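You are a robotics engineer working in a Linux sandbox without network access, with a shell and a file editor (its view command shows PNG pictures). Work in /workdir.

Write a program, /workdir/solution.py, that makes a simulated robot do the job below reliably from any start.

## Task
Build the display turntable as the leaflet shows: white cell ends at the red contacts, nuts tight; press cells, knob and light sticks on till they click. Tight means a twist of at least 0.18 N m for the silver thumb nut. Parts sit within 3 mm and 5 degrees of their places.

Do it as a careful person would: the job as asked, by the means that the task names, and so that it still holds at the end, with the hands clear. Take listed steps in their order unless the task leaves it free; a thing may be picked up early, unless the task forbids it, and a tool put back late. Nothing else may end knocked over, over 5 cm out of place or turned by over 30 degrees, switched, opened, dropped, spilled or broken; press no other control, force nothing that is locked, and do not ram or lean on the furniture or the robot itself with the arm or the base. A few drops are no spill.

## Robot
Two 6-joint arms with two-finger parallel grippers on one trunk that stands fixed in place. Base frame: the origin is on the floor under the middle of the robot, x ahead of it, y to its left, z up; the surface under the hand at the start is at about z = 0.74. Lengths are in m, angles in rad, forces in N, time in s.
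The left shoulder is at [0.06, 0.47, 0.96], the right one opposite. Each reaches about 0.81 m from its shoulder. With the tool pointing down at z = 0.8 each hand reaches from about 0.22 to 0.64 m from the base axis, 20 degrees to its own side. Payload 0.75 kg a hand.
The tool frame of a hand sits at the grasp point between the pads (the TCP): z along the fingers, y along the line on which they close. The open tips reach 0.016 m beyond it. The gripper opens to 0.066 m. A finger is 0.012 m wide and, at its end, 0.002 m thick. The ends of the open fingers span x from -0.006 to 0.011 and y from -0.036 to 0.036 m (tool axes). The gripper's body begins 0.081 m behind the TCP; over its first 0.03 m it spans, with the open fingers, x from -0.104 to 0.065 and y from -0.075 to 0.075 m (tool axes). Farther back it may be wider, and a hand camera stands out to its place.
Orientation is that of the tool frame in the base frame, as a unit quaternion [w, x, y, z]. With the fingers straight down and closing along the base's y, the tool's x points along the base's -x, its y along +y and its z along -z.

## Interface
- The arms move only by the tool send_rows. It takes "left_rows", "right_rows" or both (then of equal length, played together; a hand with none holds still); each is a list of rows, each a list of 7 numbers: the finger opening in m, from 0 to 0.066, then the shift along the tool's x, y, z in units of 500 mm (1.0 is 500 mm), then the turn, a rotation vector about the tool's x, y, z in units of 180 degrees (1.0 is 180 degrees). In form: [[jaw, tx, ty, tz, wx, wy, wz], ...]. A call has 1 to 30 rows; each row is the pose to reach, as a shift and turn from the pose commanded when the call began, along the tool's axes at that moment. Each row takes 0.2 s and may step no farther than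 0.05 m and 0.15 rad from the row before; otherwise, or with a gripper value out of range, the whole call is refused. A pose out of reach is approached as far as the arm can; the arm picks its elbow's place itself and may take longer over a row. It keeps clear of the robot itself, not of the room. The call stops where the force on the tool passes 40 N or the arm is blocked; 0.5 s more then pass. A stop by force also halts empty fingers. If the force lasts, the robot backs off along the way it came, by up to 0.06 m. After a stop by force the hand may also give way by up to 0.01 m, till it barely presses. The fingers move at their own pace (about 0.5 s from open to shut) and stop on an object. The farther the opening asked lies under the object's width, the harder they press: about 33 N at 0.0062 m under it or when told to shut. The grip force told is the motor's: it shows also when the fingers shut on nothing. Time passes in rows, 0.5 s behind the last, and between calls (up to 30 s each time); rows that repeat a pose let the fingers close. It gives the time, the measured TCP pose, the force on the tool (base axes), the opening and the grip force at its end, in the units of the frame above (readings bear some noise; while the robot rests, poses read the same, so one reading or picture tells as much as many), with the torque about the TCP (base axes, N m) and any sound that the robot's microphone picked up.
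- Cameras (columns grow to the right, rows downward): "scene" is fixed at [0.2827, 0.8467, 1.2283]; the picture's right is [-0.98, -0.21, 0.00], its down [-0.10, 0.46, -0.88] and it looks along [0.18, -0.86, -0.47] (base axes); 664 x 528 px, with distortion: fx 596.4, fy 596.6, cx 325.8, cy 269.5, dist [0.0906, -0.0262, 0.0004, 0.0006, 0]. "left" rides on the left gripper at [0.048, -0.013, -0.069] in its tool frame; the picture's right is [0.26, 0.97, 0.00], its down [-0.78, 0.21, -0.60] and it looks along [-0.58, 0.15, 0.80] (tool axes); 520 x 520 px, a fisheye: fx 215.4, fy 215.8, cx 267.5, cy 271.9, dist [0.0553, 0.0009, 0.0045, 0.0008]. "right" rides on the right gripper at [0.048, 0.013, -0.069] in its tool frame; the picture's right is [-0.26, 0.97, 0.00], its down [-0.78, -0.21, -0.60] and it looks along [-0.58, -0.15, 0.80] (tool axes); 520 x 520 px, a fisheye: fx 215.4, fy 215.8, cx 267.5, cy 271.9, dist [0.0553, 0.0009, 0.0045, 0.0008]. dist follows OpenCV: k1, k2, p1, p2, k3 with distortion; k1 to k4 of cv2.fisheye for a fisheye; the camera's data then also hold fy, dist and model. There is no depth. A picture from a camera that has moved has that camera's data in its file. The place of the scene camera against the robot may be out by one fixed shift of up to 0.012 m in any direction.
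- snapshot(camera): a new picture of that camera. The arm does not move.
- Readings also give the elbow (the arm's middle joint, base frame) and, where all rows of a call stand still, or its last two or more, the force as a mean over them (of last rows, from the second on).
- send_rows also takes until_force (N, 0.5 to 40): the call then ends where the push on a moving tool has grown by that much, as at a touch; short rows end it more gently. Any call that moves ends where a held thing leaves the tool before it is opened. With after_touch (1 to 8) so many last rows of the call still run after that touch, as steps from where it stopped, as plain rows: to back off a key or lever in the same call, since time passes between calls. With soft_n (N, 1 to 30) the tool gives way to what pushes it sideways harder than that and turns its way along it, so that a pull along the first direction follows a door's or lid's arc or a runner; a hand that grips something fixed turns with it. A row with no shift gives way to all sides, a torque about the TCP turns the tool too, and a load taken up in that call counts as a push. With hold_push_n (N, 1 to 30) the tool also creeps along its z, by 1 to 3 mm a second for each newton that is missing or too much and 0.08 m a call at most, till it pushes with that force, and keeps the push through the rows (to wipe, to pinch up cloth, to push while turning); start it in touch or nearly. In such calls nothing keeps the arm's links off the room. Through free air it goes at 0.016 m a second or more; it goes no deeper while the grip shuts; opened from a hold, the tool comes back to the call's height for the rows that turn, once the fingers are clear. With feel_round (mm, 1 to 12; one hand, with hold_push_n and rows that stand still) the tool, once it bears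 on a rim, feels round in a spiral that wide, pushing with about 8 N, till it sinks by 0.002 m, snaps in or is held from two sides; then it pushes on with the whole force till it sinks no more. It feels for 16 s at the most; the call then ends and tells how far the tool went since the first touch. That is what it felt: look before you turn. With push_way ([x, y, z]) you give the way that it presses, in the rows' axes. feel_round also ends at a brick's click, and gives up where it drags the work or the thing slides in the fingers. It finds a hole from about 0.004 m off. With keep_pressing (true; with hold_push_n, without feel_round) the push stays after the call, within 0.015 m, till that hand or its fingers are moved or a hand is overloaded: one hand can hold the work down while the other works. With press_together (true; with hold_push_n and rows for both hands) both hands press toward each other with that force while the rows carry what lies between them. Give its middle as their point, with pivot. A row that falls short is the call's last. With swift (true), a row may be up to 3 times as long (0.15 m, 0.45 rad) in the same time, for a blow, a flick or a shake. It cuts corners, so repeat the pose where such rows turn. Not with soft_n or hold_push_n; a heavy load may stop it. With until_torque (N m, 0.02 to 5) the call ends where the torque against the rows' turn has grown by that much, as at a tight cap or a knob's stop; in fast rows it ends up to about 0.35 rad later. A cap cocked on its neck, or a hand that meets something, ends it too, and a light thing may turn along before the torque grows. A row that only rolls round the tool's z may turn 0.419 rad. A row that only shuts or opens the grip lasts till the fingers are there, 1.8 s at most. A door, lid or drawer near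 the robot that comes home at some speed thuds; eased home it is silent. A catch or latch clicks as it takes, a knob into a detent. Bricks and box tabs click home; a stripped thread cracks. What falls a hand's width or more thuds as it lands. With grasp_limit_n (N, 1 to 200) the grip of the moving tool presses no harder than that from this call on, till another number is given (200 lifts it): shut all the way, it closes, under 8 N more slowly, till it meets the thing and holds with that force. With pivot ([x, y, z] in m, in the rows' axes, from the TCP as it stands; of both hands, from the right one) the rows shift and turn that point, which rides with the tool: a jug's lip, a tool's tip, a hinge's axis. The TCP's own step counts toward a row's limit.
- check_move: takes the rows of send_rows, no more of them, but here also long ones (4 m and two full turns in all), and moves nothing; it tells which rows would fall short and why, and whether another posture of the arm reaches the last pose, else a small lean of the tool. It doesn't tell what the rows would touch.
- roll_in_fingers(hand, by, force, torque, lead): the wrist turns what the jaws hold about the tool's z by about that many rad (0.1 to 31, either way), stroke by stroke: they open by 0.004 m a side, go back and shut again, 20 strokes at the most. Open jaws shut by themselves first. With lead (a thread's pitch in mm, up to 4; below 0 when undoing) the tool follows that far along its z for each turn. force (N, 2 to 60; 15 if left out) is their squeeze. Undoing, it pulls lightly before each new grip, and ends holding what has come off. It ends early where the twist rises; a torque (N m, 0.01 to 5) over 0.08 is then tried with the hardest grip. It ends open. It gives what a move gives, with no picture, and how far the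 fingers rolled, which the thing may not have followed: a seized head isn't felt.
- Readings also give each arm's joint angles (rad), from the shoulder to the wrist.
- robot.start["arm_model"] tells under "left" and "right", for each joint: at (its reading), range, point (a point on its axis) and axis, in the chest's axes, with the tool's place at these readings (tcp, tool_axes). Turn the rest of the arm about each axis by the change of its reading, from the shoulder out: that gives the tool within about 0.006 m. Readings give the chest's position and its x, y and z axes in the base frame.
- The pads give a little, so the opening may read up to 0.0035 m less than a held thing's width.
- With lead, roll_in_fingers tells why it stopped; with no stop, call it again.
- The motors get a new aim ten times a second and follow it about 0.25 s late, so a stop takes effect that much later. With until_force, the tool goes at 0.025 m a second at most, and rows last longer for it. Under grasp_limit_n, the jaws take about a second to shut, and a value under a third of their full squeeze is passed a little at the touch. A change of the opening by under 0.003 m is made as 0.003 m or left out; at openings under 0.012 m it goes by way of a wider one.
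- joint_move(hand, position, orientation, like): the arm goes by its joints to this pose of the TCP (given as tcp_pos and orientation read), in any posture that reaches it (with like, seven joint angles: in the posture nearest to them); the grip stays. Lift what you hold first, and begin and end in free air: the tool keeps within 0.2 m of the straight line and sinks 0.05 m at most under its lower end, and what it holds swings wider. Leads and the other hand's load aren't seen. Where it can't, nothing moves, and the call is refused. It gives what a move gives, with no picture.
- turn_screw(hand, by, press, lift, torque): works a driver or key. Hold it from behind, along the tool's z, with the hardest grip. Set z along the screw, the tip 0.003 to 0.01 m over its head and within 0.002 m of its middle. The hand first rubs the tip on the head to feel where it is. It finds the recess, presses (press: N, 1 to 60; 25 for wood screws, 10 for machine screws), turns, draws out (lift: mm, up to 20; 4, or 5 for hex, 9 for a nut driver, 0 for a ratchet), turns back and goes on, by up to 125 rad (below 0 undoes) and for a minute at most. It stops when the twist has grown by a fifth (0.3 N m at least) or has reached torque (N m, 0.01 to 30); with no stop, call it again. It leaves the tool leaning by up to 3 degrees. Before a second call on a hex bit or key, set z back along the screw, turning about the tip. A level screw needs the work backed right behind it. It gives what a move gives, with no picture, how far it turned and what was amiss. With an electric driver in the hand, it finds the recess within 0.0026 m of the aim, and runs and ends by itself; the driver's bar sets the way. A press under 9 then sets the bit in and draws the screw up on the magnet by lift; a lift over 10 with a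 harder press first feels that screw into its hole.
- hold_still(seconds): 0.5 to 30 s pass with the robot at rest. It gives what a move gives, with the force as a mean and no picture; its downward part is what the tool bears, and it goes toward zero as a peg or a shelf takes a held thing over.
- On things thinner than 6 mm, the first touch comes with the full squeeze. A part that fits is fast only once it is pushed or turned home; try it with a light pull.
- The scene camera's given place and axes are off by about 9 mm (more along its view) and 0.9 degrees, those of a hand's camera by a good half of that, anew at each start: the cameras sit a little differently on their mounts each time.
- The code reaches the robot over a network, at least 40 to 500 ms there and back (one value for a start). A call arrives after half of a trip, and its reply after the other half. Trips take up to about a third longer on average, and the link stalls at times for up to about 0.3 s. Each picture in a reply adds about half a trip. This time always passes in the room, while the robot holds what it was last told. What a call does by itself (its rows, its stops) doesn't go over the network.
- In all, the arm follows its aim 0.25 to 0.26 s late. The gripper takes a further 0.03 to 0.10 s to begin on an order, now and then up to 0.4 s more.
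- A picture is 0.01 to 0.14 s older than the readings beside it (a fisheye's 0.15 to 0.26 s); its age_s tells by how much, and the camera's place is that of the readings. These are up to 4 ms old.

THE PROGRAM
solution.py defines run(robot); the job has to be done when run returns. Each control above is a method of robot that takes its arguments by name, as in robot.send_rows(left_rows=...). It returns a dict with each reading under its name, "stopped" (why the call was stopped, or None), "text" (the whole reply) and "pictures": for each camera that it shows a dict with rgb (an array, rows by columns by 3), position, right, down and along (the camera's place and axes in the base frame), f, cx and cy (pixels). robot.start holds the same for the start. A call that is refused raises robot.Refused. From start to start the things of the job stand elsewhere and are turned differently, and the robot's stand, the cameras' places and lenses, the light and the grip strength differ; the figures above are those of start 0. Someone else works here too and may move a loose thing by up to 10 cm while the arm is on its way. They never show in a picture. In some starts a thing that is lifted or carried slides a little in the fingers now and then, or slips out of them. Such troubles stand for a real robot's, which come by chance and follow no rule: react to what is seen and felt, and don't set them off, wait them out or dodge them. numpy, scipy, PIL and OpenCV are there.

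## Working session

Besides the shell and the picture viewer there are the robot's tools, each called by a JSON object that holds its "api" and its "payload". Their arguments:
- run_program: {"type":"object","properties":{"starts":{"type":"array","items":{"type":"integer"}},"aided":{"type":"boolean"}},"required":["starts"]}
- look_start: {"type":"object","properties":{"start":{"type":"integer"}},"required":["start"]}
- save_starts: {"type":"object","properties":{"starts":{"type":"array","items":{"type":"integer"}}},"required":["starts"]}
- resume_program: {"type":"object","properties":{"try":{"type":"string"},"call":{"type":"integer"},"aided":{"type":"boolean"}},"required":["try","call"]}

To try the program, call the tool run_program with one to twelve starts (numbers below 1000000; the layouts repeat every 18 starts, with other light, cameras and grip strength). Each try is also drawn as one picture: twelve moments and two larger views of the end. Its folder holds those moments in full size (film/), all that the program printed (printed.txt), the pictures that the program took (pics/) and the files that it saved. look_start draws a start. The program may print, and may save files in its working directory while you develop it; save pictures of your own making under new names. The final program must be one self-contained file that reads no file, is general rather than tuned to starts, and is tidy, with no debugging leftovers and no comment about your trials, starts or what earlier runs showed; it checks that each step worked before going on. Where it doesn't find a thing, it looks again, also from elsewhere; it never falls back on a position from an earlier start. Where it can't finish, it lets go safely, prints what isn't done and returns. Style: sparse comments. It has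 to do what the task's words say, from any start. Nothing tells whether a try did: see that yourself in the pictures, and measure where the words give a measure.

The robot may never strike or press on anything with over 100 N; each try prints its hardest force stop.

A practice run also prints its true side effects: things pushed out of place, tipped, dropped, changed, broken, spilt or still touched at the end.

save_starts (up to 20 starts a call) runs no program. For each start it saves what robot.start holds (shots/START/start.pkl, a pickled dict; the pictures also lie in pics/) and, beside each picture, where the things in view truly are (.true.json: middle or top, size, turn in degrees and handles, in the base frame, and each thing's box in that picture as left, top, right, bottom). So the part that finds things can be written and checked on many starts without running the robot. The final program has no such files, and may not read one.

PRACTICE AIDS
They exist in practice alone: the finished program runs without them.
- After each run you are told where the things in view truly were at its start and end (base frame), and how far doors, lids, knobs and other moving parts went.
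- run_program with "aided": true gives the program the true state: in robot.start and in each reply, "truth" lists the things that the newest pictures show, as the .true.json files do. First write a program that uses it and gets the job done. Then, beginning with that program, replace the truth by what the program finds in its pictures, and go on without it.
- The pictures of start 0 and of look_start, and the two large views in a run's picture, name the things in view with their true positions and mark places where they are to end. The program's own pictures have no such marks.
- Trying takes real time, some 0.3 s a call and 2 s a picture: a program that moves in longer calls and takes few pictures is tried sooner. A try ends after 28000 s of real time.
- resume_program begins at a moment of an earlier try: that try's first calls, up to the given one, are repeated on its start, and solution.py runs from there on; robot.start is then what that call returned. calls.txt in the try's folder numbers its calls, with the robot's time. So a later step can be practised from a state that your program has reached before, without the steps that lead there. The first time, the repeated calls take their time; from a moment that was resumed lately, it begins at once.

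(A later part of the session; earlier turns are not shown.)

```bash
cd /workdir; cat src/m_job.py src/j_bench.py
```

```text
# ---------------------------------------------------------------- the job

TURN, PITCH = 2 * np.pi, 1 * MM
SLOT_POSES = [pose(R=rot([lean * DEG, 0, 0])) for lean in (0, -3.5, 3.5, -7, 7)]
SLOT_POSES += [pose(np.array([-5 * way, 0, 4.7]) * MM, rot_y(5 * way * DEG)) for way in SIDES]
STANCES = {0: STEPS[:1], 1: STEPS[1:3], 2: STEPS[2:3], 3: STEPS[3:]}


class Task:
    """One step of the leaflet and how far it has come."""

    def __init__(self, kind, at):
        self.kind, self.part, self.at, self.hand = kind, PARTS[kind], at, None
        self.hold, self.fast, self.angle, self.twists = None, False, 0, []


class Builder(Handler):
    def __init__(self, robot):
        super().__init__(robot)
        self.faults = Trouble, robot.Refused, ValueError, IndexError

    def screw(self, task):
        """Turns the held nut until it is tight. Near the end it goes in small steps, lest the nut be wrung out of the fingers."""
        hand, twists = task.hand, task.twists
        first, last = 2.0 * hand.sign, -ROLL_LIMIT * hand.sign
        hand.bear(3)
        centre, aim = (hand.tool @ inv(self.held[2]))[:3, 3], hand.aim
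        floor = (self.rig.T @ task.at @ task.part.grips[0])[2, 3] + 1 * MM
        while True:
            while True:
                side, before = hand.tool[:3, 1], hand.q[5]
                centre = centre + side * (side @ (hand.tool[:3, 3] - centre))
                rise = np.array(twists[-3:]) - np.median(twists[:7]) if twists else np.zeros(1)
                if rise[-1] > 0.27 or rise.min() > 0.2:
                    note('  tight', task.angle / TURN, np.median(twists[:7]), np.array(twists[-6:]) * 100)
                    return
                if abs(last - hand.aim[5]) < 0.05:
                    break
                step = max(task.angle - 0.5 * TURN, 0.3 if rise[-1] < 0.08 else 0.15)
                hand.roll(hand.aim[5] - hand.sign * min(step, abs(last - hand.aim[5])), aim)
                task.angle -= abs(hand.q[5] - before)
                twists.append(hand.torque[2])
            overdue = task.angle < -3 * TURN
            if (overdue or norm((hand.tool[:3, 3] - centre)[:2]) > 6 * MM) and not self.caught(hand):
                task.hold = None
                raise Trouble('the nut is not on its post')
            if overdue:
                return print('A nut is down on the deck, but turns in the fingers before the twist has risen.')
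            centre[2] = floor + max(task.angle, 0) / TURN * PITCH
            hand.set_jaw(0.034)
            hand.roll(first, hand.slack())
            hand.settle(hand.aimed(centre, 0, -hand.sign * first), 0.8 * MM, 3)
            hand.set_jaw(0)
            if not task.part.fills(hand.width):
                raise Trouble('the nut has left the fingers')
            aim = hand.slack()

    def prepare(self):
        if len(self.rig.built) in STANCES:
            self.arrange(STANCES[len(self.rig.built)])

    def take(self, task):
        left, right = self.hands.values()
        task.hand = None
        covered = task.kind == 'deck' and self.astray
        if task.kind == 'deck' and not covered:
            self.relocate()
        hands, target = self.preferred(task.part), self.rig.T @ task.at
        if task.kind == 'nut':
            hands = [right if span(left, target) > max(span(right, target), 0.575) else left]
        task.at = self.fetch(task.kind, task.at, hands, task.part.grips)
        task.hand = self.held[0]
        if covered:
            self.relocate()

    def insert(self, task):
        hand = task.hand
        hand.clicked = task.fast = False
        T = self.lower(task.at)
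        task.hold, task.angle, task.twists = self.held[2], 6.25 * TURN - abs(hand.q[5] - hand.joints(T)[5]), []

    def fasten(self, task):
        """Brings a part that is in its seat home, and lets it go."""
        hand, part, T, nut = task.hand, task.part, self.rig.T @ task.at, task.kind == 'nut'
        if not self.held:
            self.hover(hand, T @ task.hold, 0.035)
            if not self.grasp(hand, part, lifted(T, max(task.angle, 0) / TURN * PITCH * nut), task.hold):
                task.hold, self.last_seen, self.astray = None, T[:3, 3], True
                raise Trouble(f'the {part.name} has left its seat')
            if not nut:
                self.seat(hand, part, T @ task.hold)
        if nut:
            self.screw(task)
        self.release(hand, part)
        if part.click and not (hand.clicked or part.tall):
            corners = apply(T, part.body.corners())
            self.press(hand, np.r_[corners[:, :2].mean(0), corners[:, 2].max()])
        task.fast = hand.clicked or not part.click

    def sighted(self, task, view):
        """Where a view shows the part against its seat, or None."""
        body = task.part.body
        if body is BACKDROP:
            starts, shift = SLOT_POSES, [2.5, 1, 1.5]
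        else:
            starts, shift = [np.eye(4)], [1.5, 1.5, 2]
            self.rig.see(view, others=[(body, self.rig.T @ task.at)])
        T = self.rig.T @ task.at
        fits = [locate(view, body, T @ start, shift, [1.5, 1.5, 1], self.scene(), T[:3, :3]) for start in starts]
        found = max(fits, key=lambda found: found.score * found.count ** 0.5)
        note('  check', found.score, found.count, (found.T - T)[:3, 3] / MM, rotvec(T[:3, :3].T @ found.T[:3, :3]) / DEG)
        return found.T if found.score > 0.4 else None

    def sits(self, task):
        """Whether the part is seen in its place. One that only leans or stands high is gripped again, any other is fetched anew."""
        hand, seen = task.hand, None
        for spin in (None, 0.8, -0.8):
            view = hand.look() if spin is None else self.watch(hand, (self.rig.T @ task.at)[:3, 3], 0.2, 0.3, spin)
            seen, T = self.sighted(task, view), self.rig.T @ task.at
            if seen is not None:
                off, axis = seen[:3, 3] - T[:3, 3], (inv(T) @ seen)[:3, 2]
                if norm(off[:2]) < 3 * MM and off[2] < 3.5 * MM and norm(axis[:2]) < (2.4 if task.kind == 'backdrop' else 5) * DEG:
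                    return True
                if task.kind == 'backdrop' and norm(off) < 4 * MM and abs(axis[0]) < 1.5 * DEG:
                    task.fast = False
                    return False
        if task.kind == 'nut':
            task.fast = seen is None
            return task.fast
        task.hold, task.fast, self.last_seen, self.astray = None, False, T[:3, 3], seen is None
        self.loose[:0] = [(task.kind, seen)] * (seen is not None)
        return False

    def install(self, task):
        if task.hold is None:
            if not self.held:
                self.take(task)
            self.insert(task)
            checkpoint(self, 'entered', task)
        if not task.fast:
            self.fasten(task)
        if not (task.hand.clicked and task.part.click or self.sits(task) and task.fast):
            raise Trouble(f'the {task.part.name} is not home yet')
        self.rig.built.append((task.kind, task.at))

    def free_hands(self, task, keep=False):
        """Brings the hands into free air. A part on its way to its seat may be kept, any other is put back."""
        if self.held:
            hand, part, hold = self.held
            if hand is task.hand and hand.clicked and part.click:
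                task.hold = hold
            if task.hold is not None or not part.fills(hand.width):
                self.last_seen, self.held, self.astray = hand.tool[:3, 3], None, task.hold is None
        busy = [hand for hand in self.hands.values() if hand.side in self.out]
        empty = [hand for hand in busy if not (self.held and self.held[0] is hand)]
        if empty:
            play({hand: hand.ramp(hand.aim, hand.slack(), 0.04) for hand in empty})
            set_jaws({hand: hand.width + 0.012 for hand in empty})
        for hand in busy:
            hand.rise(max(TABLE_Z + 0.11 - hand.tool[2, 3], 0.025))
            hand.jump(hand.slack())
        if empty:
            set_jaws(dict.fromkeys(empty, OPEN))
        if self.held and not (keep and self.held[0] is task.hand):
            self.set_down(*self.source)

    def persist(self, step, task):
        """Tries a step again and again, as long as there is hope."""
        tries = 0
        while tries < (16 if task.kind == 'backdrop' else 8):
            try:
                if tries:
                    self.free_hands(task, tries % 4 or task.kind == 'backdrop')
                    covered = self.astray and task.part.body.size > 0.06
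                    if self.front and not (task.fast or covered):
                        self.relocate()
                return step()
            except self.faults as fault:
                note('TROUBLE', fault, '' if isinstance(fault, Trouble) else 'BUG ' + traceback.format_exc()[-500:])
                tries, last = tries + (4 if isinstance(fault, Lost) else 1), fault
        raise Trouble(last)

    def build(self):
        task = Task(*STEPS[0])
        try:
            if not self.front:
                self.persist(self.explore, task)
                checkpoint(self, 'explored')
            for step in STEPS[len(self.rig.built):]:
                task = Task(*step)
                self.persist(self.prepare, task)
                self.persist(lambda: self.install(task), task)
                checkpoint(self, f'done {len(self.rig.built) - 1}')
            print('The turntable is built.')
        except Trouble as trouble:
            rest = ', '.join(PARTS[kind].name for kind, _ in STEPS[len(self.rig.built):])
            print(f'GAVE UP: {trouble}. Not fitted: {rest}.')
        self.withdraw(task)

    def withdraw(self, task):
        for tries in range(3):
            try:
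                if tries or len(self.rig.built) < len(STEPS):
                    self.free_hands(task)
                return self.park(*self.hands.values())
            except self.faults as fault:
                print(f'The hands are not clear yet: {fault}.')


def run(robot):
    Builder(robot).build()


# ---------------------------------------------------------------- the bench

MIDDLE = np.array([0.46, 0.03, TABLE_Z])
CALIBRATION_VIEWS = [(-0.1, 0, 0.17, 0, 0), (-0.02, 0, 0.13, 0.55, 0), (-0.06, 0.04, 0.15, 0.1, 1.6),
                     (-0.06, -0.04, 0.15, 0.3, -1.6), (-0.2, 0, 0.17, 0.7, 0), (-0.08, 0, 0.12, 0, 0.3)]
GLANCES = np.array([(0, 0, 0), (0.09, 0, 0), (-0.05, 0.07, 0), (-0.05, -0.07, 0)])


def reaching(hand, p, tilt=0.0, spin=0.0):
    """Tool pose at p that leans no more than it must."""
    for lean in np.arange(tilt, 1.1, 0.02):
        T = hand.aimed(p, lean, spin)
        q = inverse(hand.sign, T)
        if q is not None and q[2] > 0.6:
            return T
    return hand.raised(T, 0)


def watching(hand, point, distance, tilt=0.25, spin=0.0):
    """Tool pose from which the camera has the point in the clear part of its picture."""
    for lean in np.arange(tilt, 1.2, 0.04):
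        T = hand.aimed(point, lean, spin)
        T[:3, 3] -= T[:3, :3] @ (hand.mount[:3, 3] + distance * np.array([-0.12, 0, 1]))
        q = inverse(hand.sign, T)
        if q is not None and q[2] > 0.55:
            break
    T[0, 3] += max(TRUNK_X + 0.01 - wrist(T)[0], 0)
    return hand.raised(T, 0)


def on_floor(p):
    return np.array([p[0], p[1], TABLE_Z])


class Bench:
    """What stands where on the table, and the way of the hands over it."""

    def __init__(self, robot):
        self.robot, self.hands = robot, {side: Hand(robot, side) for side in ('left', 'right')}
        self.rig, self.loose, self.held, self.out = Rig(), [], None, set()
        self.front, self.gap, self.flats, self.rejected = None, None, [], []
        self.last_seen, self.astray = MIDDLE, False

    def scene(self):
        return self.rig.scene() + [(PARTS[name].body, T) for name, T in self.loose]

    def places(self, kind):
        return [T for name, T in self.loose if name == kind]

    def preferred(self, part):
        return sorted(self.hands.values(), key=lambda hand: hand.side != part.side)

    def forget(self, T):
        """Strikes the part at T from the list, so that it is looked for unless it is taken."""
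        self.loose = [item for item in self.loose if item[1] is not T]
        self.last_seen, self.astray = T[:3, 3], True

    def failures(self, T):
        """How often a part could not be taken at this place."""
        return sum(norm((T - other)[:2, 3]) < 0.02 for other in self.rejected)

    def route(self, hand, T, height=0.0):
        """The way to T, at this height or just high enough to pass over everything."""
        load = np.array([[0, 0, 0.018]])
        if self.held and self.held[0] is hand:
            load = np.vstack([load, apply(inv(self.held[2]), self.held[1].body.corners())])
        load = np.vstack([load @ at[:3, :3].T for at in (hand.tool, T)])
        line, top = np.linspace(hand.tool[:2, 3], T[:2, 3], 20), TABLE_Z + (0.035 if self.gap else 0.105)
        for body, at in self.scene():
            corners = apply(at, body.corners())
            middle = corners[:, :2].mean(0)
            if norm(line - middle).min() < norm(corners[:, :2] - middle).max() + norm(load[:, :2]).max() + 0.04:
                top = max(top, corners[:, 2].max())
        return hand.route(T, max(top + 0.018 - load[:, 2].min(), height))

    def park(self, *hands):
        hands = [hand for hand in hands if hand.side in self.out]
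        if hands:
            play({hand: hand.plan(self.route(hand, hand.home)) for hand in hands})
        self.out -= {hand.side for hand in hands}

    def travel(self, hand, T, height=0.0):
        self.park(*(other for other in self.hands.values() if other is not hand))
        self.out.add(hand.side)
        hand.follow(self.route(hand, T, height), 0.025 if self.held else 0.04)

    def hover(self, hand, T, gap, height=0.0):
        self.travel(hand, hand.raised(T, T[2, 3] + gap), height)

    def watch(self, hand, point, distance, tilt=0.25, spin=0.0):
        self.travel(hand, watching(hand, point, distance, tilt, spin))
        return hand.look()

    def find_base(self, hand, centre):
        for aside in GLANCES:
            found = self.rig.search(self.watch(hand, on_floor(centre) + aside, 0.34), centre + aside, 0.17)
            if found:
                self.rig.T = found.T
                return
        raise Trouble('the base is nowhere to be seen')

    def calibrate(self):
        """Learns the true posture of both arms from views of the base."""
        for _ in range(3):
            self.find_base(self.hands['right'], MIDDLE)
            sights = []
            for hand in self.hands['right'], self.hands['left']:
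                out = unit((self.rig.T[:3, 3] - shoulder(hand.sign)) * [1, 1, 0])
                for k, (along, across, height, tilt, spin) in enumerate(CALIBRATION_VIEWS):
                    p = on_floor(self.rig.T[:3, 3]) + along * out + across * np.cross(UP, out) + height * UP
                    self.travel(hand, reaching(hand, p, tilt, spin))
                    view = hand.look()
                    found = self.rig.fit(view, self.rig.T, 9, 2.5)
                    if found.score < 0.6:
                        found = self.rig.search(view, self.rig.T[:3, 3], 0.08) or found
                    found = self.rig.fit(view, found.T, 3, 1.5)
                    if found.score > 0.5:
                        sights.append((hand, view.q, found.seen))
                        self.rig.T, miss = calibrate(self.hands.values(), sights)
            note('calibrated', len(sights), miss, self.rig.T[:2, 3], yaw_of(self.rig.T) / DEG)
            if len(sights) > 9 and miss < 3:
                return
        raise Trouble('the cameras cannot be calibrated')

    def missing(self, kind):
        return max(sum(name == kind for name, _ in STEPS), 1) - self.rig.count(kind) - len(self.places(kind))

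    def ground(self, p):
        """How far the table, tray or base under a point lies over a tray's floor."""
        floors = [(0, T, (0.164, 0.129)) for kind, T in self.loose if not PARTS[kind].grips]
        floors.append((0.046 if self.rig.count('deck') else 0.001, self.rig.T, (0.105, 0.085)))
        return max([-0.004] + [z for z, T, half in floors if np.all(np.abs(apply(inv(T), p)[:2]) < half)])

    def weigh(self, view, body, T, shift, turn):
        """The merit and pose of a body fitted near T, in a list that is empty where the fit is not credible."""
        scene, eye = self.scene(), view.hand.camera(view.q)[:3, 3]
        fit = locate(view, body, T, shift, turn, scene)
        ray = unit(apply(fit.T, [body.corners().mean(0)]) - eye)
        taken = any(body.cast(apply(inv(at), eye), ray @ at[:3, :3])[0] < 9 for other, at in scene if other is body)
        if taken or fit.score < 0.45 or fit.count < 21:
            return []
        return [(fit.score + 0.5 * max(evidence(view, body, fit.T, scene), -0.6), fit.T)]

    def detect(self, views, kind, centre, reach):
        """Weighed poses of what the views show of a missing kind of part that lies as it was laid out near centre."""
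        part, wanted, found = PARTS[kind], self.missing(kind), []
        known = [item for item in self.scene() if item[0] not in (LEFT_TRAY, RIGHT_TRAY)]
        grounds = [WOOD, SLATE if part.side == 'left' else GREY][:2 if part.grips else 1]
        rise, lean = (5, 3) if kind in ('deck', 'platter') else (0.3, 0.2) if part.grips else (0.05, 0.02)
        for view in views if wanted > 0 else ():
            for _, T in spot(view, part.body, part.rests, grounds, centre, reach, known)[:wanted + (6 if kind == 'stick' else 2)]:
                found += self.weigh(view, part.body, T, [3, 3, rise], [lean, lean, 6 if len(part.rests) > 1 else 0.1])
        return found

    def adopt(self, kind, found):
        if found: note('found', kind, *[f'{s:.2f}@{T[0, 3] / MM:.0f},{T[1, 3] / MM:.0f},{T[2, 3] / MM:.0f}' for s, T in distinct(found, 0.02)[:self.missing(kind) + 1]])
        self.loose[:0] = [(kind, T) for _, T in distinct(found, 0.02)[:self.missing(kind)]]

    def survey(self, hand):
        """Finds a hand's tray and the parts on it."""
        kinds, tray = [kind for kind, part in PARTS.items() if part.side == hand.side], f'{hand.side} tray'
        for aside in GLANCES:
            centre = np.array([0.44, 0.02 + 0.29 * hand.sign, TABLE_Z]) + aside
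            views = [self.watch(hand, centre, 0.38)]
            for kind in kinds[:kinds.index(tray) + 1]:
                self.adopt(kind, self.detect(views, kind, centre + [0.04, 0, 0], 0.18 if kind == tray else 0.27))
            if self.places(tray):
                break
        else:
            raise Trouble(f'the {tray} is nowhere to be seen')
        centre = self.places(tray)[0][:3, 3]
        views.append(self.watch(hand, centre + [0.07, 0, 0], 0.3))
        for kind in kinds:
            self.adopt(kind, self.detect(views, kind, centre, 0.24))

    def measure_lane(self, hand):
        """Finds the room between the trays, and how near the table's edge a foot of the base may come."""
        right, left = (apply(self.places(kind)[0], PARTS[kind].body.corners()) for kind in ('right tray', 'left tray'))
        self.gap = right[:, 1].max(), left[:, 1].min()
        for x in (0.29, 0.33, 0.25):
            edge = table_edge(self.watch(hand, on_floor((x, np.mean(self.gap))), 0.3, 0.1), np.mean(self.gap), self.scene())
            if edge is not None:
                break
        else:
            edge = max(left[:, 0].min(), right[:, 0].min()) - 0.03
        self.front = max(edge + 0.01, 0.29)
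        trays = [(PARTS[kind].body, T) for kind, T in self.loose if not PARTS[kind].grips]
        for hand in self.hands.values():
            hand.setting = [(TABLE, pose([edge - TABLE.lo[0, 0], 0, TABLE_Z])), *trays]
        note('lane', self.gap, edge, left[:, 0].min(), right[:, 0].min())

    def explore(self):
        for hand in self.hands.values():
            hand.jump(hand.joints(lifted(hand.home, 0.03)))
        self.calibrate()
        for hand in self.hands.values():
            self.survey(hand)
        self.flats = [T[:3, 3] * [1, 1, 0] for kind, T in self.loose if kind in ('motor', 'orange', 'blue', 'green', 'knob', 'nut')]
        self.measure_lane(self.hands['right'])

    def beyond(self, p):
        """How far a point lies outside the trays and the room between them, where tall things of no concern may stand."""
        corners = np.vstack([apply(T, PARTS[kind].body.corners()) for kind, T in self.loose if not PARTS[kind].grips])
        return max(p[0] - corners[:, 0].max(), p[1] - corners[:, 1].max(), corners[:, 1].min() - p[1], 0)

    def inspect(self, kind, point):
        """Looks closely from two sides at what may be the part; returns the merit and pose of each way in which it may lie."""
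        part, scene, hand = PARTS[kind], self.scene(), min(self.hands.values(), key=lambda hand: span(hand, pose(point)))
        body, across, views = SOLIDS.get(part.body, part.body), unit(np.cross(UP, point - shoulder(hand.sign))), []
        for side in SIDES:
            aim, distance = point + side * (0.045 + body.size / 4) * across, 0.15 + body.size
            floor = TABLE_Z + (0.15 if self.beyond(aim) else 0.06)
            while (T := watching(hand, aim, distance, 0.1))[2, 3] < floor or clearance(T, gripper_points(OPEN), scene) < 0.02:
                distance += 0.02
            views.append(self.watch(hand, aim, distance, 0.1))
        return self.judge(part, body, views, point)

    def judge(self, part, body, views, point):
        scene, found = self.scene(), []
        traces = [Trace(view, scene, point, 1.5 * body.size + 0.015, body.size / 12) for view in views]
        stains = [trace.stains(body, 0.15) for trace in traces]
        if not all(stains):
            return []
        crossed = crossing([trace.eye for trace in traces], [stain[0][1] for stain in stains])
        point = crossed if -0.005 < crossed[2] - TABLE_Z < 0.09 else point
        taken = [apply(at, body.centroid) for other, at in scene if other is part.body]
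        poses = [(T, flat) for T, flat in likely_poses(traces, body, point, part.rests, TRAY_Z + self.ground(point))
                 if all(norm(apply(T, body.centroid) - p) > 0.9 * min(body.size, 0.02) for p in taken)]
        most = max([0] + [sum(trace.merit(body, T)[0] for trace in traces) for T, _ in poses])
        for T, flat in poses if most > 0 else ():
            level = flat and part.tilt(T) < 3 * DEG
            face, shift, turn = (part.body if level else body), *(([1.5, 1.5, 0.5], [0.5, 0.5, 4]) if flat else (1.5, 4))
            for view in views:
                fit = locate(view, face, T, shift, turn, scene)
                T = fit.T if fit.score > 0.4 else T
            edges = np.mean([locate(view, face, T, 0.6, 1, scene).score for view in views])
            gain, count = np.sum([trace.merit(body, T) for trace in traces], 0)
            afloat = max(abs(clearance(T, body.rim, scene)) - 3 * MM, 0) / 0.03 * (body.size < 0.06)
            doubt = 0.15 * min(self.failures(T), 4)
            found.append((edges + 0.7 * (gain / most - 1 - afloat) + 0.12 * flat + 0.04 * level - doubt, part.rolled(T)))
            log_pose(found[-1][0], T, gain / most, gain / (count + 1), edges, flat, level, afloat)
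        return found

    def suspects(self, view, body, standing, centre):
        """Points at which a view shows what may be the body: the best of its standing poses, then patches of its colours."""
        trace = Trace(view, self.scene(), on_floor(centre) + 0.015 * UP, 0.22, 2 * MM)
        return ([apply(T, body.centroid) for merit, T in distinct(standing, 0.02)[:1] if merit > 0.75]
                + [trace.eye + ray * (depth - min(body.size / 2, 0.015)) for _, ray, depth in trace.stains(body, 0.35) if depth < 9])

    def search(self, kind, near):
        """Looks for a part around near, then on its tray and around the base, each time from another side."""
        part, base, found, seen = PARTS[kind], self.rig.T[:3, 3], [], []
        body = SOLIDS.get(part.body, part.body)
        for aside, spin, margin in zip(GLANCES, (0, 0, 0.9, -0.9), (0.03, 0.08, 0.12, 0.12)):
            for centre in near + aside, self.places(f'{part.side} tray')[0][:3, 3] + aside, base + aside:
                view = self.watch(self.hands['left' if centre[1] > 0 else 'right'], on_floor(centre), 0.3, 0.25, spin)
                standing = self.detect([view], kind, centre, 0.19)
                found += standing if body.size > 0.06 else []
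                points = [p for p in self.suspects(view, body, standing, centre) if self.beyond(p) < margin]
                for _ in range(2):
                    points = [p for p in points if all(norm(p - other) > body.size for other in seen)]
                    if points and all(merit < 0.55 for merit, _ in found):
                        note('  suspect', kind, points[0] / MM, len(points), len(standing))
                        seen.append(points[0])
                        found += self.inspect(kind, points[0])
                if any(merit > 0.55 for merit, _ in found):
                    return self.adopt(kind, found)
            if any(merit > 0.35 for merit, _ in found):
                return self.adopt(kind, found)
        if all(merit < 0.22 for merit, _ in found):
            raise Lost(f'the {part.name} is nowhere to be seen')
        self.adopt(kind, found)

    def relocate(self):
        """Finds the base again, wherever it has got to."""
        free = [hand for hand in self.hands.values() if not (self.held and self.held[0] is hand)]
        hand = min(free, key=lambda hand: span(hand, self.rig.T))
        if not self.rig.see(self.watch(hand, self.rig.T[:3, 3], 0.25), 5, 2.5):
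            self.find_base(hand, self.rig.T[:3, 3])
            self.rig.see(self.watch(hand, self.rig.T[:3, 3], 0.25), 5, 2.5)
```

```bash
cd /workdir; cat dev/x14.py | head -80; ls runs/056_start70 | head -20; cut -c1-170 runs/056_start70/notes.txt | sed -n 1,70p
```

```text
def print(*a):
    say(*a, file=NOTES)
    if any(w in str(a) for w in ('FAILED', 'Traceback', 'built')): say(*[str(x)[-200:] for x in a])


def main(robot):
    """a whole build in which parts are let go of on their way"""
    CAP[0] = 5200
    job = Builder(PROXY[0])
    job.persist(job.explore, Task(*STEPS[0])); checkpoint(job, 'explored')
    rng = np.random.default_rng(int(abs(robot.start['left_tcp_pos'][0]) * 1e5) + SEED)
    lower = lambda at: Handler.lower(job, at)

    def dropping(at):
        if armed:
            armed.clear()
            if rng.random() < 0.7:
                INJECT.update(share=rng.uniform(0.05, 1), least=6)
            else:
                hand, part, hold = job.held
                job.hover(hand, job.rig.T @ at @ hold, part.entry + 0.014)
                job.sight(at)
                INJECT.update(share=rng.uniform(0, 1), least=1)
                hand.line(lifted(hand.tool, -0.008), 0.003)
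        return lower(at)
    Builder.lower = lambda self, at: dropping(at)
    for step in STEPS:
        task = Task(*step)
        armed = [1] * bool(rng.random() < ODDS.get(task.kind, 0.35))
        case = bool(armed)
        if case: note('#### case', task.kind)
        try:
            job.persist(job.prepare, task)
            job.persist(lambda: job.install(task), task)
            if case: note('#### RECOVERED', task.kind)
        except Trouble as e:
            note('#### FAILED', task.kind, e)
            try: job.free_hands(task)
            except Trouble: pass
            job.astray, job.rejected = False, []
            if task.kind == 'deck': return
            job.rig.built.append((task.kind, task.at))
        checkpoint(job, f'done {len(job.rig.built) - 1}')
    job.watch(job.hands['left'], job.rig.T[:3, 3] + 0.05 * UP, 0.3)
    job.park(*job.hands.values())
    print('built')


SEED = 0
ODDS = dict(backdrop=0, nut=0.2, wheel=0.3, deck=0.5, platter=0.5, knob=0.5, stick=0.4)
calls.txt
film
film.png
log.pkl
moves.pkl
notes.txt
pics
printed.txt
solution.py
state_1760.pkl
state_1783.pkl
state_1787.pkl
state_1808.pkl
state_1812.pkl
state_1909.pkl
state_1915.pkl
state_1932.pkl
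state_1938.pkl
state_1983.pkl
state_1989.pkl
42@90 calibrated 12 0.563 [0.48 -0.0267] 149
45@97 found deck 0.96@457,263,755
45@97 found backdrop 1.04@573,264,744
45@97 found left tray 0.75@430,266,740
48@103 found nut 1.34@338,294,744 1.32@337,354,744 1.31@338,174,744 1.31@338,234,744
48@103 found wheel 1.46@293,294,751 1.45@293,354,751 1.44@293,173,751 1.43@293,234,751 0.39@612,129,751
48@103 found stick 1.36@570,163,744 1.36@569,365,744 0.50@521,360,744
52@113 found platter 1.15@579,-416,754
52@113 found orange 1.37@535,-217,744
52@113 found right tray 0.70@423,-308,740
55@118 found motor 1.44@404,-287,744
55@118 found blue 1.39@376,-224,744
55@118 found green 1.43@451,-221,744
55@118 found cell 1.34@301,-359,757 1.05@297,-260,757
55@118 found knob 1.37@387,-396,744
58@131 lane (-0.17 0.134) 0.218 0.264 0.251
== 58 t=131 explored
58@131 stance [0.402 -0.0271] 149 0 0.945
63@138 handle right [0.5 -0.3 1.0] 5.6 12
75@152 after haul [-12.6 5.3 -0.3] 0.649
75@152 no hold motor [404.3 -286.7 744.0]
78@158 pinch motor right tilt 0.012 lean 0.00157 [0.0 0.0 -1.0] 28 0.841 [-0.5 -1.1 -0.9]
82@164   gripped [-1.5 -0.5 -0.6] 27
83@165 landing [404.7 -286.5 766.2] lean 8.1e-05 left 0.559
86@172   landed [-0.3 0.1 -0.1] [0.2 0.9 1.8]
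94@181   suspect motor [405.6 -285.7 752.6] 2 1
100@190 found motor 0.99@404,-287,743
100@190 ADOPT motor [403.6 -287.3 755.4] tilt 0.102 true off [1.6 0.7 -1.6] tilt 0
100@190 no hold motor [403.6 -287.3 743.0]
103@206 pinch motor right tilt 0.102 lean 0.0648 [-0.0 -0.0 -1.0] 28 0.811 [-0.0 -0.1 0.1]
108@213   gripped [1.1 0.5 0.1] 27
109@214 landing [407.1 -285.1 766.6] lean 8.11e-05 left 0.000356
112@221   landed [1.1 0.5 -0.1] [0.4 -0.8 1.0]
120@230   suspect motor [408.0 -284.9 752.6] 2 1
126@238 found motor 1.01@406,-286,743
126@238 ADOPT motor [406.0 -286.5 755.6] tilt 0.136 true off [1.0 0.5 -1.4] tilt 0
126@238 no hold motor [406.0 -286.5 743.2]
129@255 pinch motor right tilt 0.136 lean 0.129 [0.0 -0.0 -1.0] 28 0.803 [0.1 0.1 -0.1]
135@262   gripped [2.2 0.5 -0.0] 27
136@264 landing [407.9 -284.6 766.6] lean 8.11e-05 left 0.295
140@271   landed [0.6 -0.2 0.2] [0.7 0.1 1.4]
148@281   suspect motor [406.5 -286.3 752.6] 2 1
154@289 found motor 1.02@404,-288,743
154@289 ADOPT motor [404.4 -287.8 755.7] tilt 0.0995 true off [1.4 0.2 -1.3] tilt 0
154@289 no hold motor [404.4 -287.8 743.3]
157@304 pinch motor right tilt 0.0995 lean 0.0507 [0.0 -0.0 -1.0] 28 0.82 [0.1 0.0 -0.3]
162@310   gripped [-0.7 -0.7 -0.6] 27
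163@312 landing [405.2 -286.2 766.1] lean 8.11e-05 left 0.402
168@321   landed [0.5 0.5 0.7] [-0.8 -0.1 0.9]
176@330   suspect motor [407.1 -285.2 752.6] 2 1
182@339 found motor 1.00@405,-287,744
182@339 ADOPT motor [404.8 -286.7 755.9] tilt 0.0543 true off [1.8 0.3 -1.1] tilt 0
182@339 no hold motor [404.8 -286.7 743.5]
185@355 pinch motor right tilt 0.0543 lean 0.0475 [0.0 -0.0 -1.0] 28 0.839 [0.2 -0.2 -0.3]
191@362   gripped [-0.3 -0.2 -1.5] 27
192@364 landing [405.8 -285.8 765.1] lean 8.11e-05 left 0.0908
195@371   landed [-0.2 0.1 0.0] [0.8 0.4 1.8]
203@380   suspect motor [405.1 -286.0 752.6] 2 1
209@389 found motor 1.01@403,-288,743
209@389 ADOPT motor [403.3 -287.5 755.7] tilt 0.0978 true off [1.3 0.5 -1.3] tilt 0
209@389 no hold motor [403.3 -287.5 743.3]
212@405 pinch motor right tilt 0.0978 lean 0.0546 [0.0 -0.0 -1.0] 28 0.808 [-0.0 -0.1 -0.4]
215@410   gripped [0.5 -0.6 -0.5] 27
216@412 landing [406.2 -285.6 766.0] lean 8.1e-05 left 0.0014
219@418   landed [0.3 0.4 0.1] [2.1 0.7 1.0]
227@428   suspect motor [406.6 -285.4 752.6] 2 1
233@436 found motor 1.01@405,-287,743
233@436 ADOPT motor [404.9 -286.9 755.0] tilt 0.122 true off [1.9 0.1 -2.0] tilt 0
233@436 no hold motor [404.9 -286.9 742.6]
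236@452 pinch motor right tilt 0.122 lean 0.112 [0.0 -0.0 -1.0] 28 0.824 [-0.2 -0.1 0.5]
```

```bash
cd /workdir; cat src/k_haul.py src/h_parts.py; cat dev/off.py
```

```text
# ---------------------------------------------------------------- moving the base

SWING = 58 * DEG
LAG = np.array([0.1, 0.08, 0.06, 0.01, 0.03, 0.01])


class Porter(Bench):
    """Slides and turns the base, as the arms reach only part of it where it stands."""

    def lane(self, yaw):
        """The range of y in which the base, so turned, clears both trays."""
        half = 0.105 * abs(np.sin(yaw)) + 0.085 * abs(np.cos(yaw)) + 0.016
        middle = np.mean(self.gap)
        return min(self.gap[0] + half, middle), max(self.gap[1] - half, middle)

    def nearest(self, yaw):
        """The least x of the base, so turned. A foot that passes the table's edge would catch on it."""
        return self.front + 0.09 * abs(np.cos(yaw)) + 0.068 * abs(np.sin(yaw))

    def stretch(self, T, steps):
        """How hard it is to reach the seats of these steps with the base at T."""
        cost = 0
        for kind, at in steps:
            part, p = PARTS[kind], (T @ at)[:3, 3]
            over = {hand.side: max(norm((p - shoulder(hand.sign))[:2]) - 0.565, 0) / part.leeway for hand in self.hands.values()}
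            cost += min(over['left'] ** 2, over['right'] ** 2 + 0.3) if kind == 'nut' else over[part.side] ** 2
        return cost

    def stance(self, steps):
        """The best pose of the base for these steps, counting the work of turning it."""
        now = yaw_of(self.rig.T)
        poses = [on_table(self.nearest(yaw), y, yaw) for yaw in now + np.arange(-180, 180, 3) * DEG for y in np.linspace(*self.lane(yaw), 5)]
        return min(poses, key=lambda T: self.stretch(T, steps) + 0.25 * abs(wrap(yaw_of(T) - now)))

    def glide(self, place, turn):
        """The poses of the base on its way, clear of the trays and the edge."""
        start = self.rig.T[:2, 3]
        shares = np.linspace(0, 1, int(max(norm(place - start) / 0.008, abs(turn) / 0.06)) + 3)
        yaws, line = yaw_of(self.rig.T) + shares * turn, start + np.outer(shares, place - start)
        line = np.array([(max(x, self.nearest(yaw)), np.clip(y, *self.lane(yaw))) for (x, y), yaw in zip(line, yaws)])
        line += np.outer(np.maximum(1 - 4 * shares, 0), start - line[0])
        return [on_table(*p, yaw) for p, yaw in zip(line, yaws)]

    def handle(self, hand, spot, poses, least):
        """The tool's pose on the base that holds an upright spot through these poses, its pads facing the pull."""
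        way, middle = [apply(T, np.array([*spot[:2], 0]) * MM) for T in poses], len(poses) // 2
        out, pull = way[middle] - shoulder(hand.sign), unit(way[middle + 1] - way[middle - 1])
        heading = (np.arctan2(out[1], out[0]) - yaw_of(poses[middle])) / DEG
        holds = [grip(*spot[:3], heading + aside, tilt) for tilt in range(least, 46, 4) for aside in range(-45, 46, 15)]
        costs = [max(strain(hand, T @ hold, 0.025) for T in poses[::4] + poses[-1:]) - 1.5 * (pull @ (poses[middle] @ hold)[:3, 1]) ** 2
                 for hold in holds]
        if min(costs) == np.inf:
            raise Trouble('the base is out of reach')
        return holds[np.argmin(costs)]

    def haul(self, spots, place, turn):
        """Slides and turns the base, each hand holding its spot (x, y, floor, width)."""
        hands, top = list(spots), self.rig.T[2, 3] + 0.115
        holds = {hand: self.handle(hand, spot, self.glide(place, turn), 24 * (len(spots) - 1)) for hand, spot in spots.items()}
        self.park(*(hand for hand in self.hands.values() if hand not in hands))
        self.out |= {hand.side for hand in hands}
        play({hand: hand.plan(self.route(hand, hand.raised(self.rig.T @ holds[hand], top))) for hand in hands})
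        for hand, spot in spots.items():
            if not self.rig.see(hand.look()):
                raise Trouble('the base has moved')
            T = self.rig.T @ holds[hand]
            hand.jaw = spot[3] * MM + 0.014
            above = hand.raised(T, top - 0.03)
            hand.follow(hand.path(hand.tool, above) + hand.path(above, T), 0.02)
            hand.settle(T, 1.2 * MM, 2)
            if norm(hand.miss(T)) < 7 * MM:
                hand.set_jaw(0)
            note('handle', hand.side, hand.miss(T) / MM, hand.width / MM, np.arccos(-T[2, 2]) / DEG)
            if abs(hand.width - spot[3] * MM) > 3 * MM:
                raise Trouble('no hold on the base')
        poses = self.glide(place, turn)
        holds = {hand: inv(poses[0]) @ hand.tool for hand in hands}
        lag = {hand: hand.aim - hand.q for hand in hands}
        guesses = [self.rig.T]
        for stretch in filter(len, np.split(np.array(poses[1:]), [2, 4, *range(7, len(poses), 3)]) + [poses[-1:]]):
            paths = {hand: [hand.joints(T @ holds[hand]) + lag[hand] for T in stretch] for hand in hands}
            play({hand: hand.ramp(hand.aim, path[0], 0.015) + path[1:] for hand, path in paths.items()})
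            T = np.mean([hand.tool @ inv(holds[hand]) for hand in hands], 0)
            guesses.append(on_table(*T[:2, 3], yaw_of(T)))
            lag = {hand: np.clip(hand.aim - hand.q, -LAG, LAG) for hand in hands}
        play({hand: hand.ramp(hand.aim, hand.slack(), 0.02) for hand in hands})
        set_jaws({hand: spot[3] * MM + 0.014 for hand, spot in spots.items()})
        play({hand: hand.plan(hand.path(hand.tool, hand.raised(hand.tool, top))) for hand in hands})
        set_jaws(dict.fromkeys(hands, OPEN))
        view = hands[0].look()
        for self.rig.T in guesses[:-5:-1]:
            if self.rig.see(view, 10, 6):
                note('after haul', (self.rig.T - poses[-1])[:3, 3] / MM, wrap(yaw_of(self.rig.T) - yaw_of(poses[-1])) / DEG)
                return
        raise Trouble('lost the base')

    def arrange(self, steps):
        """Brings the base to where the seats of these steps are within reach."""
        left, right = self.hands.values()
        goal = self.stance(steps)
        note('stance', goal[:2, 3], yaw_of(goal) / DEG, self.stretch(goal, steps), self.stretch(self.rig.T, steps))
        for _ in range(8):
            place, rest = goal[:2, 3], wrap(yaw_of(goal) - yaw_of(self.rig.T))
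            if self.stretch(self.rig.T, steps) < self.stretch(goal, steps) + 0.6:
                break
            if abs(rest) < 3 * DEG or self.rig.T[0, 3] > self.front + 0.13:
                hand = min(left, right, key=lambda hand: norm(self.rig.T[:3, 3] - shoulder(hand.sign)))
                self.haul({hand: (0, 0, 26, 6)}, place, 0)
                continue
            angles = [(wrap(yaw_of(self.rig.T) + np.arctan2(y, x) - np.pi / 2), x, y) for x, y in POSTS]
            strokes = [(np.clip(a + rest, -SWING, SWING) - a, x, y) for a, x, y in angles if abs(a) < SWING + 0.02]
            turn, x, y = max(strokes, key=lambda stroke: stroke[0] / rest)
            self.haul({left: (x, y, 26, 14), right: (-x, -y, 26, 14)}, place, turn)


# ---------------------------------------------------------------- parts and grips

PINCH = np.array([2, 0, 10]) * MM
FINGER_RINGS = [(16, -3, 9, 2.5), (11, -5, 10, 5), (6, -7, 11, 7), (0, -9, 12, 9), (-7, -12, 13, 12), (-14, -14, 15, 15),
                (-22, -17, 17, 19), (-32, -21, 19, 28), (-44, -25, 22, 39), (-58, -28, 23, 39)]
PALM = np.array([(x, y, -81) for x in np.linspace(-104, 65, 14) for y in np.linspace(-75, 75, 11)]
                + [(x, y, -62) for x in (40, 52, 64) for y in (-26, -13, 0, 13, 26)]) * MM
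LYING = pose(R=rot_y(np.pi / 2))
LEANS = np.arange(-42, 64, 7) * DEG
TRAY_Z = TABLE_Z + 4 * MM


def gripper_points(jaw):
    fingers = [(x, side * (jaw / MM / 2 + y), z) for z, x0, x1, thick in FINGER_RINGS
               for x in np.linspace(x0, x1, 3 if z > -10 else 5) for y in (thick / 3, thick) for side in SIDES]
    return np.vstack([np.array(fingers) * MM, PALM])


def finger_gap(jaw, points):
    """How far the fingers are from the nearest of these points in the tool's frame."""
    (x, y, z), (levels, *bounds) = points.T / MM, np.array(FINGER_RINGS[::-1]).T
    x0, x1, thick = (np.interp(z, levels, bound) for bound in bounds)
    y = np.abs(y) - jaw / MM / 2
    return norm(np.maximum(np.c_[x0 - x, x - x1, -y, y - thick, z - levels[-1]], 0)).min() * MM


def grip(x, y, floor, heading=0, tilt=0):
    """Tool pose that pinches at (x, y) with the fingertips at the height floor (mm, degrees)."""
    R = rot_z(heading * DEG) @ rot_y(-tilt * DEG) @ TOOL_DOWN
    drop = 7 * np.cos(tilt * DEG) + max(6 * np.sin(tilt * DEG), -4 * np.sin(tilt * DEG))
    return pose(np.array([x, y, floor + drop]) * MM - R @ PINCH, R)


def squared(hold, planned):
    """The hold once the pads have centred the part and turned its faces to theirs."""
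    side, pinch = planned[:3, 1], apply(hold, PINCH)
    R = rot(np.cross(hold[:3, 1], side)) @ hold[:3, :3]
    return pose(pinch - side * (side @ (pinch - planned[:3, 3])) - R @ PINCH, R)


def turns(*degrees):
    return [pose(R=rot_z(a * DEG)) for a in degrees]


def resting(height, period=1, step=1, lay=np.eye(4)):
    """The poses in which a thing may lie this high (mm) over the table."""
    return headings(lifted(TABLE_TOP, height * MM) @ lay, period, step)


class Part:
    """A kind of part. Its grips are tool poses in its frame, its twins the turns that leave it as it is.

    It meets its seat entry mm above it, and can be seated about leeway mm beyond an upright hand's reach.
    One that has to click is pushed with up to click newtons while it is held."""

    def __init__(self, name, side, body, rests, width=0, grips=(), twins=(), entry=0, leeway=0, click=0):
        self.name, self.side, self.body, self.rests, self.width = name, side, body, rests, width * MM
        self.grips, self.twins, self.entry, self.leeway, self.click = grips, twins, entry * MM, leeway * MM, click
        self.ajar, self.tall = self.width + (0.007 if width > 10 else 0.028), bool(body.hi[:, 2].max() > 0.055)

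    def tilt(self, T):
        """How far the part at T is from lying as it should."""
        return abs(lean_of(T) - lean_of(self.rests[0]))

    def rolled(self, T):
        """T turned about the part's axis so that a lying part has its x downward, as its grips expect."""
        return T @ pose(R=rot_z(np.arctan2(-T[2, 1], -T[2, 0]) * (self.rests[0][2, 2] < 0.5)))

    def fills(self, width):
        return max(self.width - 4.5 * MM, 1 * MM) < width < self.width + 2.5 * MM


ROUND, ROLLS, TILTS = turns(*range(0, 360, 15)), turns(0, -8, 8, -16, 16), range(0, 40, 4)
BOTH_WAYS = [(heading, tilt) for heading in (0, 180) for tilt in (0, 6, 12, 18, 24, -6, -12)]


def upright(floor):
    return [grip(0, 0, floor, 0, tilt) for tilt in TILTS]


def lying(floor):
    return [inv(LYING) @ grip(0, 0, floor, 90 + way, tilt) for way, tilt in BOTH_WAYS]


# Large things come first, as each is looked for in what the earlier ones leave of a picture.
PARTS = {
    'deck': Part('deck', 'left', DECK, resting(15, 360, 10), 30,
                 [grip(0, 0, 6.5, h, t) for h in range(0, 360, 15) for t in (0, 6, 12)], turns(0), 25, 40),
    'backdrop': Part('backdrop', 'left', BACKDROP, resting(4, 180, 15), 4,
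                     [grip(x, 0, 85, *way) for x in (0, -25, 25) for way in BOTH_WAYS], turns(0, 180), 9.5, 50),
    'left tray': Part('left tray', 'left', LEFT_TRAY, resting(0, 180, 6)),
    'nut': Part('thumb nut', 'left', NUT, resting(4), 25, [grip(0, 0, 4) @ pose([PINCH[0], 0, 0])], ROUND, 9, 12),
    'wheel': Part('wheel', 'left', WHEEL, resting(11, 180, 30, LYING), 16, lying(-1), ROLLS, 4.5, 60),
    'stick': Part('light stick', 'left', STICK, resting(4), 16, upright(23), ROUND, 8.3, 60, 29),
    'platter': Part('platter', 'right', PLATTER, resting(14), 43, upright(8.5), ROUND, 6.5, 100),
    'orange': Part('orange gear', 'right', ORANGE_GEAR, resting(4), 16, upright(24), ROUND, 17, 100),
    'right tray': Part('right tray', 'right', RIGHT_TRAY, resting(0, 180, 6)),
    'motor': Part('motor', 'right', MOTOR, resting(4, 360, 20), 28, [grip(-2, 0, 3.5, *way) for way in BOTH_WAYS], turns(0), 7.5, 40),
    'blue': Part('blue gear', 'right', BLUE_GEAR, resting(4), 16, upright(9), ROUND, 17, 100),
    'green': Part('green gear', 'right', GREEN_GEAR, resting(4), 16, upright(9), ROUND, 17, 100),
    'cell': Part('cell', 'right', CELL, resting(17, 360, 20, LYING), 49, lying(6.5), ROLLS, 17.6, 40, 13),
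    'knob': Part('knob', 'right', KNOB, resting(4), 20, upright(3), ROUND, 9.8, 60, 17),
}


def crosswise(kind, z, width, headings=range(0, 360, 12)):
    """A kind of part as it is taken when it has tumbled: across its body at the height z (mm), from any side."""
    part = PARTS[kind]
    return Part(part.name, part.side, SOLIDS.get(part.body, part.body), part.rests, width,
                [pose([0, 0, z * MM], rot_z(a * DEG)) for a in headings])


TUMBLED = {'motor': [crosswise('motor', 7.5, 28, (0, 180)), crosswise('motor', 7.5, 58, (90, 270))],
           'cell': [crosswise('cell', z, 25) for z in (0, -15, 15)],
           'orange': [crosswise('orange', 26, 16), crosswise('orange', 3.5, 59)],
           'blue': [crosswise('blue', 3.5, 30), crosswise('blue', 14, 16)],
           'green': [crosswise('green', 3.5, 42), crosswise('green', 14, 16)],
           'nut': [crosswise('nut', 11, 25)], 'wheel': [crosswise('wheel', z, 14) for z in (-3, 3)], 'knob': [crosswise('knob', 8, 20)],
           'stick': [crosswise('stick', z, 16) for z in (32, 48)]}


def span(hand, T):
    return norm((T[:3, 3] - shoulder(hand.sign))[:2])


def strain(hand, T, rise):
    """How awkward it is for the arm to stand at T and to rise from there; infinite if it cannot."""
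    low, high = inverse(hand.sign, T), inverse(hand.sign, lifted(T, rise))
    if low is None or high is None or min(low[2], high[2]) < 0.4 or wrist(T)[0] < TRUNK_X:
        return np.inf
    if np.any(low < JOINT_LOW + 0.12) or np.any(low > JOINT_HIGH - 0.12):
        return np.inf
    lean = np.arccos(min(-T[2, 2], 1))
    return (lean / 0.4) ** 2 + (low[5] / 2.8) ** 2 + (max(0.95 - min(low[2], high[2]), 0) / 0.35) ** 2


def clearance(T, points, scene):
    points = apply(T, points)
    return min([points[:, 2].min() - TABLE_Z] + [body.distance(apply(inv(at), points)) for body, at in scene
                                                 if norm(at[:3, 3] - T[:3, 3]) < 0.26])


def crowding(T, points, scene):
    room = clearance(T, points, scene)
    return np.inf if room < 0.5 * MM else (max(6 * MM - room, 0) / (3 * MM)) ** 2


def leaning(side, tilt):
    """Tool orientation that closes along side, with the fingers tilted out of their steepest way down."""
    down = unit(side * side[2] - UP)
    return np.array([np.cross(side, down), side, down]).T @ rot_y(-tilt)


def headroom(T):
    """How far the tool at T could sink before its palm met the low fittings of a tray."""
    return apply(T, PALM)[:, 2].min() - TABLE_Z - 0.019


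def landings(part, hold):
    """Costs and tool poses of putting a held part down on a tray's floor over the origin."""
    tips = np.array([(x, 0, z) for z, *xs, _ in FINGER_RINGS for x in xs]) * MM
    for tilt in LEANS:
        T = pose(R=leaning(np.array([0, 1, 0]), tilt)) @ inv(hold)
        T = pose([*-apply(T, part.body.middle)[:2], TRAY_Z + 1.5 * MM - apply(T, part.body.rim)[:, 2].min()]) @ T
        drop = max(0, TRAY_Z + 2 * MM - apply(T @ hold, tips)[:, 2].min(), -headroom(T @ hold))
        yield (part.tilt(T) / (0.1 if part.tall else 0.3)) ** 2 + (drop / (4 * MM)) ** 2 + 2 * tilt ** 2, lifted(T @ hold, drop)


def cheapest(options, surcharge):
    """Of options that begin with their cost, the cheapest once the surcharge is added, or None."""
    least, best = np.inf, None
    for option in sorted(options, key=lambda option: option[0]):
        if option[0] < least and (cost := option[0] + surcharge(*option[1:])) < least:
            least, best = cost, option[1:]
    return least, best


def best_twin(hand, part, T, hold, scene, rise, jaw):
    """Cost and pose of the twin of T that the hand takes best with this hold.

    The backdrop is thin enough to pass between the gripper's points, so its own edges are kept clear as well."""
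    points = gripper_points(jaw)
    edges = [apply(at, body.rim) for body, at in scene if body is BACKDROP and body is not part.body]

    def hindrance(twin):
        gap = min([1] + [finger_gap(opening, apply(inv(lifted(twin @ hold, height)), edge))
                         for edge in edges for opening, height in ((jaw, 0), (OPEN, 0.035))])
        return crowding(twin @ hold, points, scene) + (np.inf if gap < 3 * MM else (max(13 * MM - gap, 0) / (5 * MM)) ** 2)

    cost, best = cheapest([(strain(hand, T @ twin @ hold, rise), T @ twin) for twin in part.twins], hindrance)
    return cost, best and best[0]
"""offline job from a checkpoint"""
import os,glob,re,sys
sys.path.insert(0,'/workdir/dev'); os.makedirs('/tmp/off',exist_ok=True); os.chdir('/tmp/off')
open('/tmp/off/all.py','w').write(''.join(open(f).read() for f in sorted(glob.glob('/workdir/src/[a-y]_*.py'))+['/workdir/dev/hooks.py']))
exec(compile(open('/tmp/off/all.py').read(),'/tmp/off/all.py','exec'))
print=say
class Fake:
    start={}; Refused=RuntimeError
def job_at(run,k):
    ks=[int(re.findall(r'\d+',f)[-1]) for f in glob.glob(f'/workdir/runs/{run}/state_*.pkl')]
    job=restore(Fake(),run,max([x for x in ks if x<=k] or [min(ks)]))
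    if not hasattr(job,'flats'):
        first=restore(Fake(),run,min(ks))
        job.flats=[T[:3,3]*[1,1,0] for kind,T in first.loose if kind in ('motor','orange','blue','green','knob','nut')]
    return job
```

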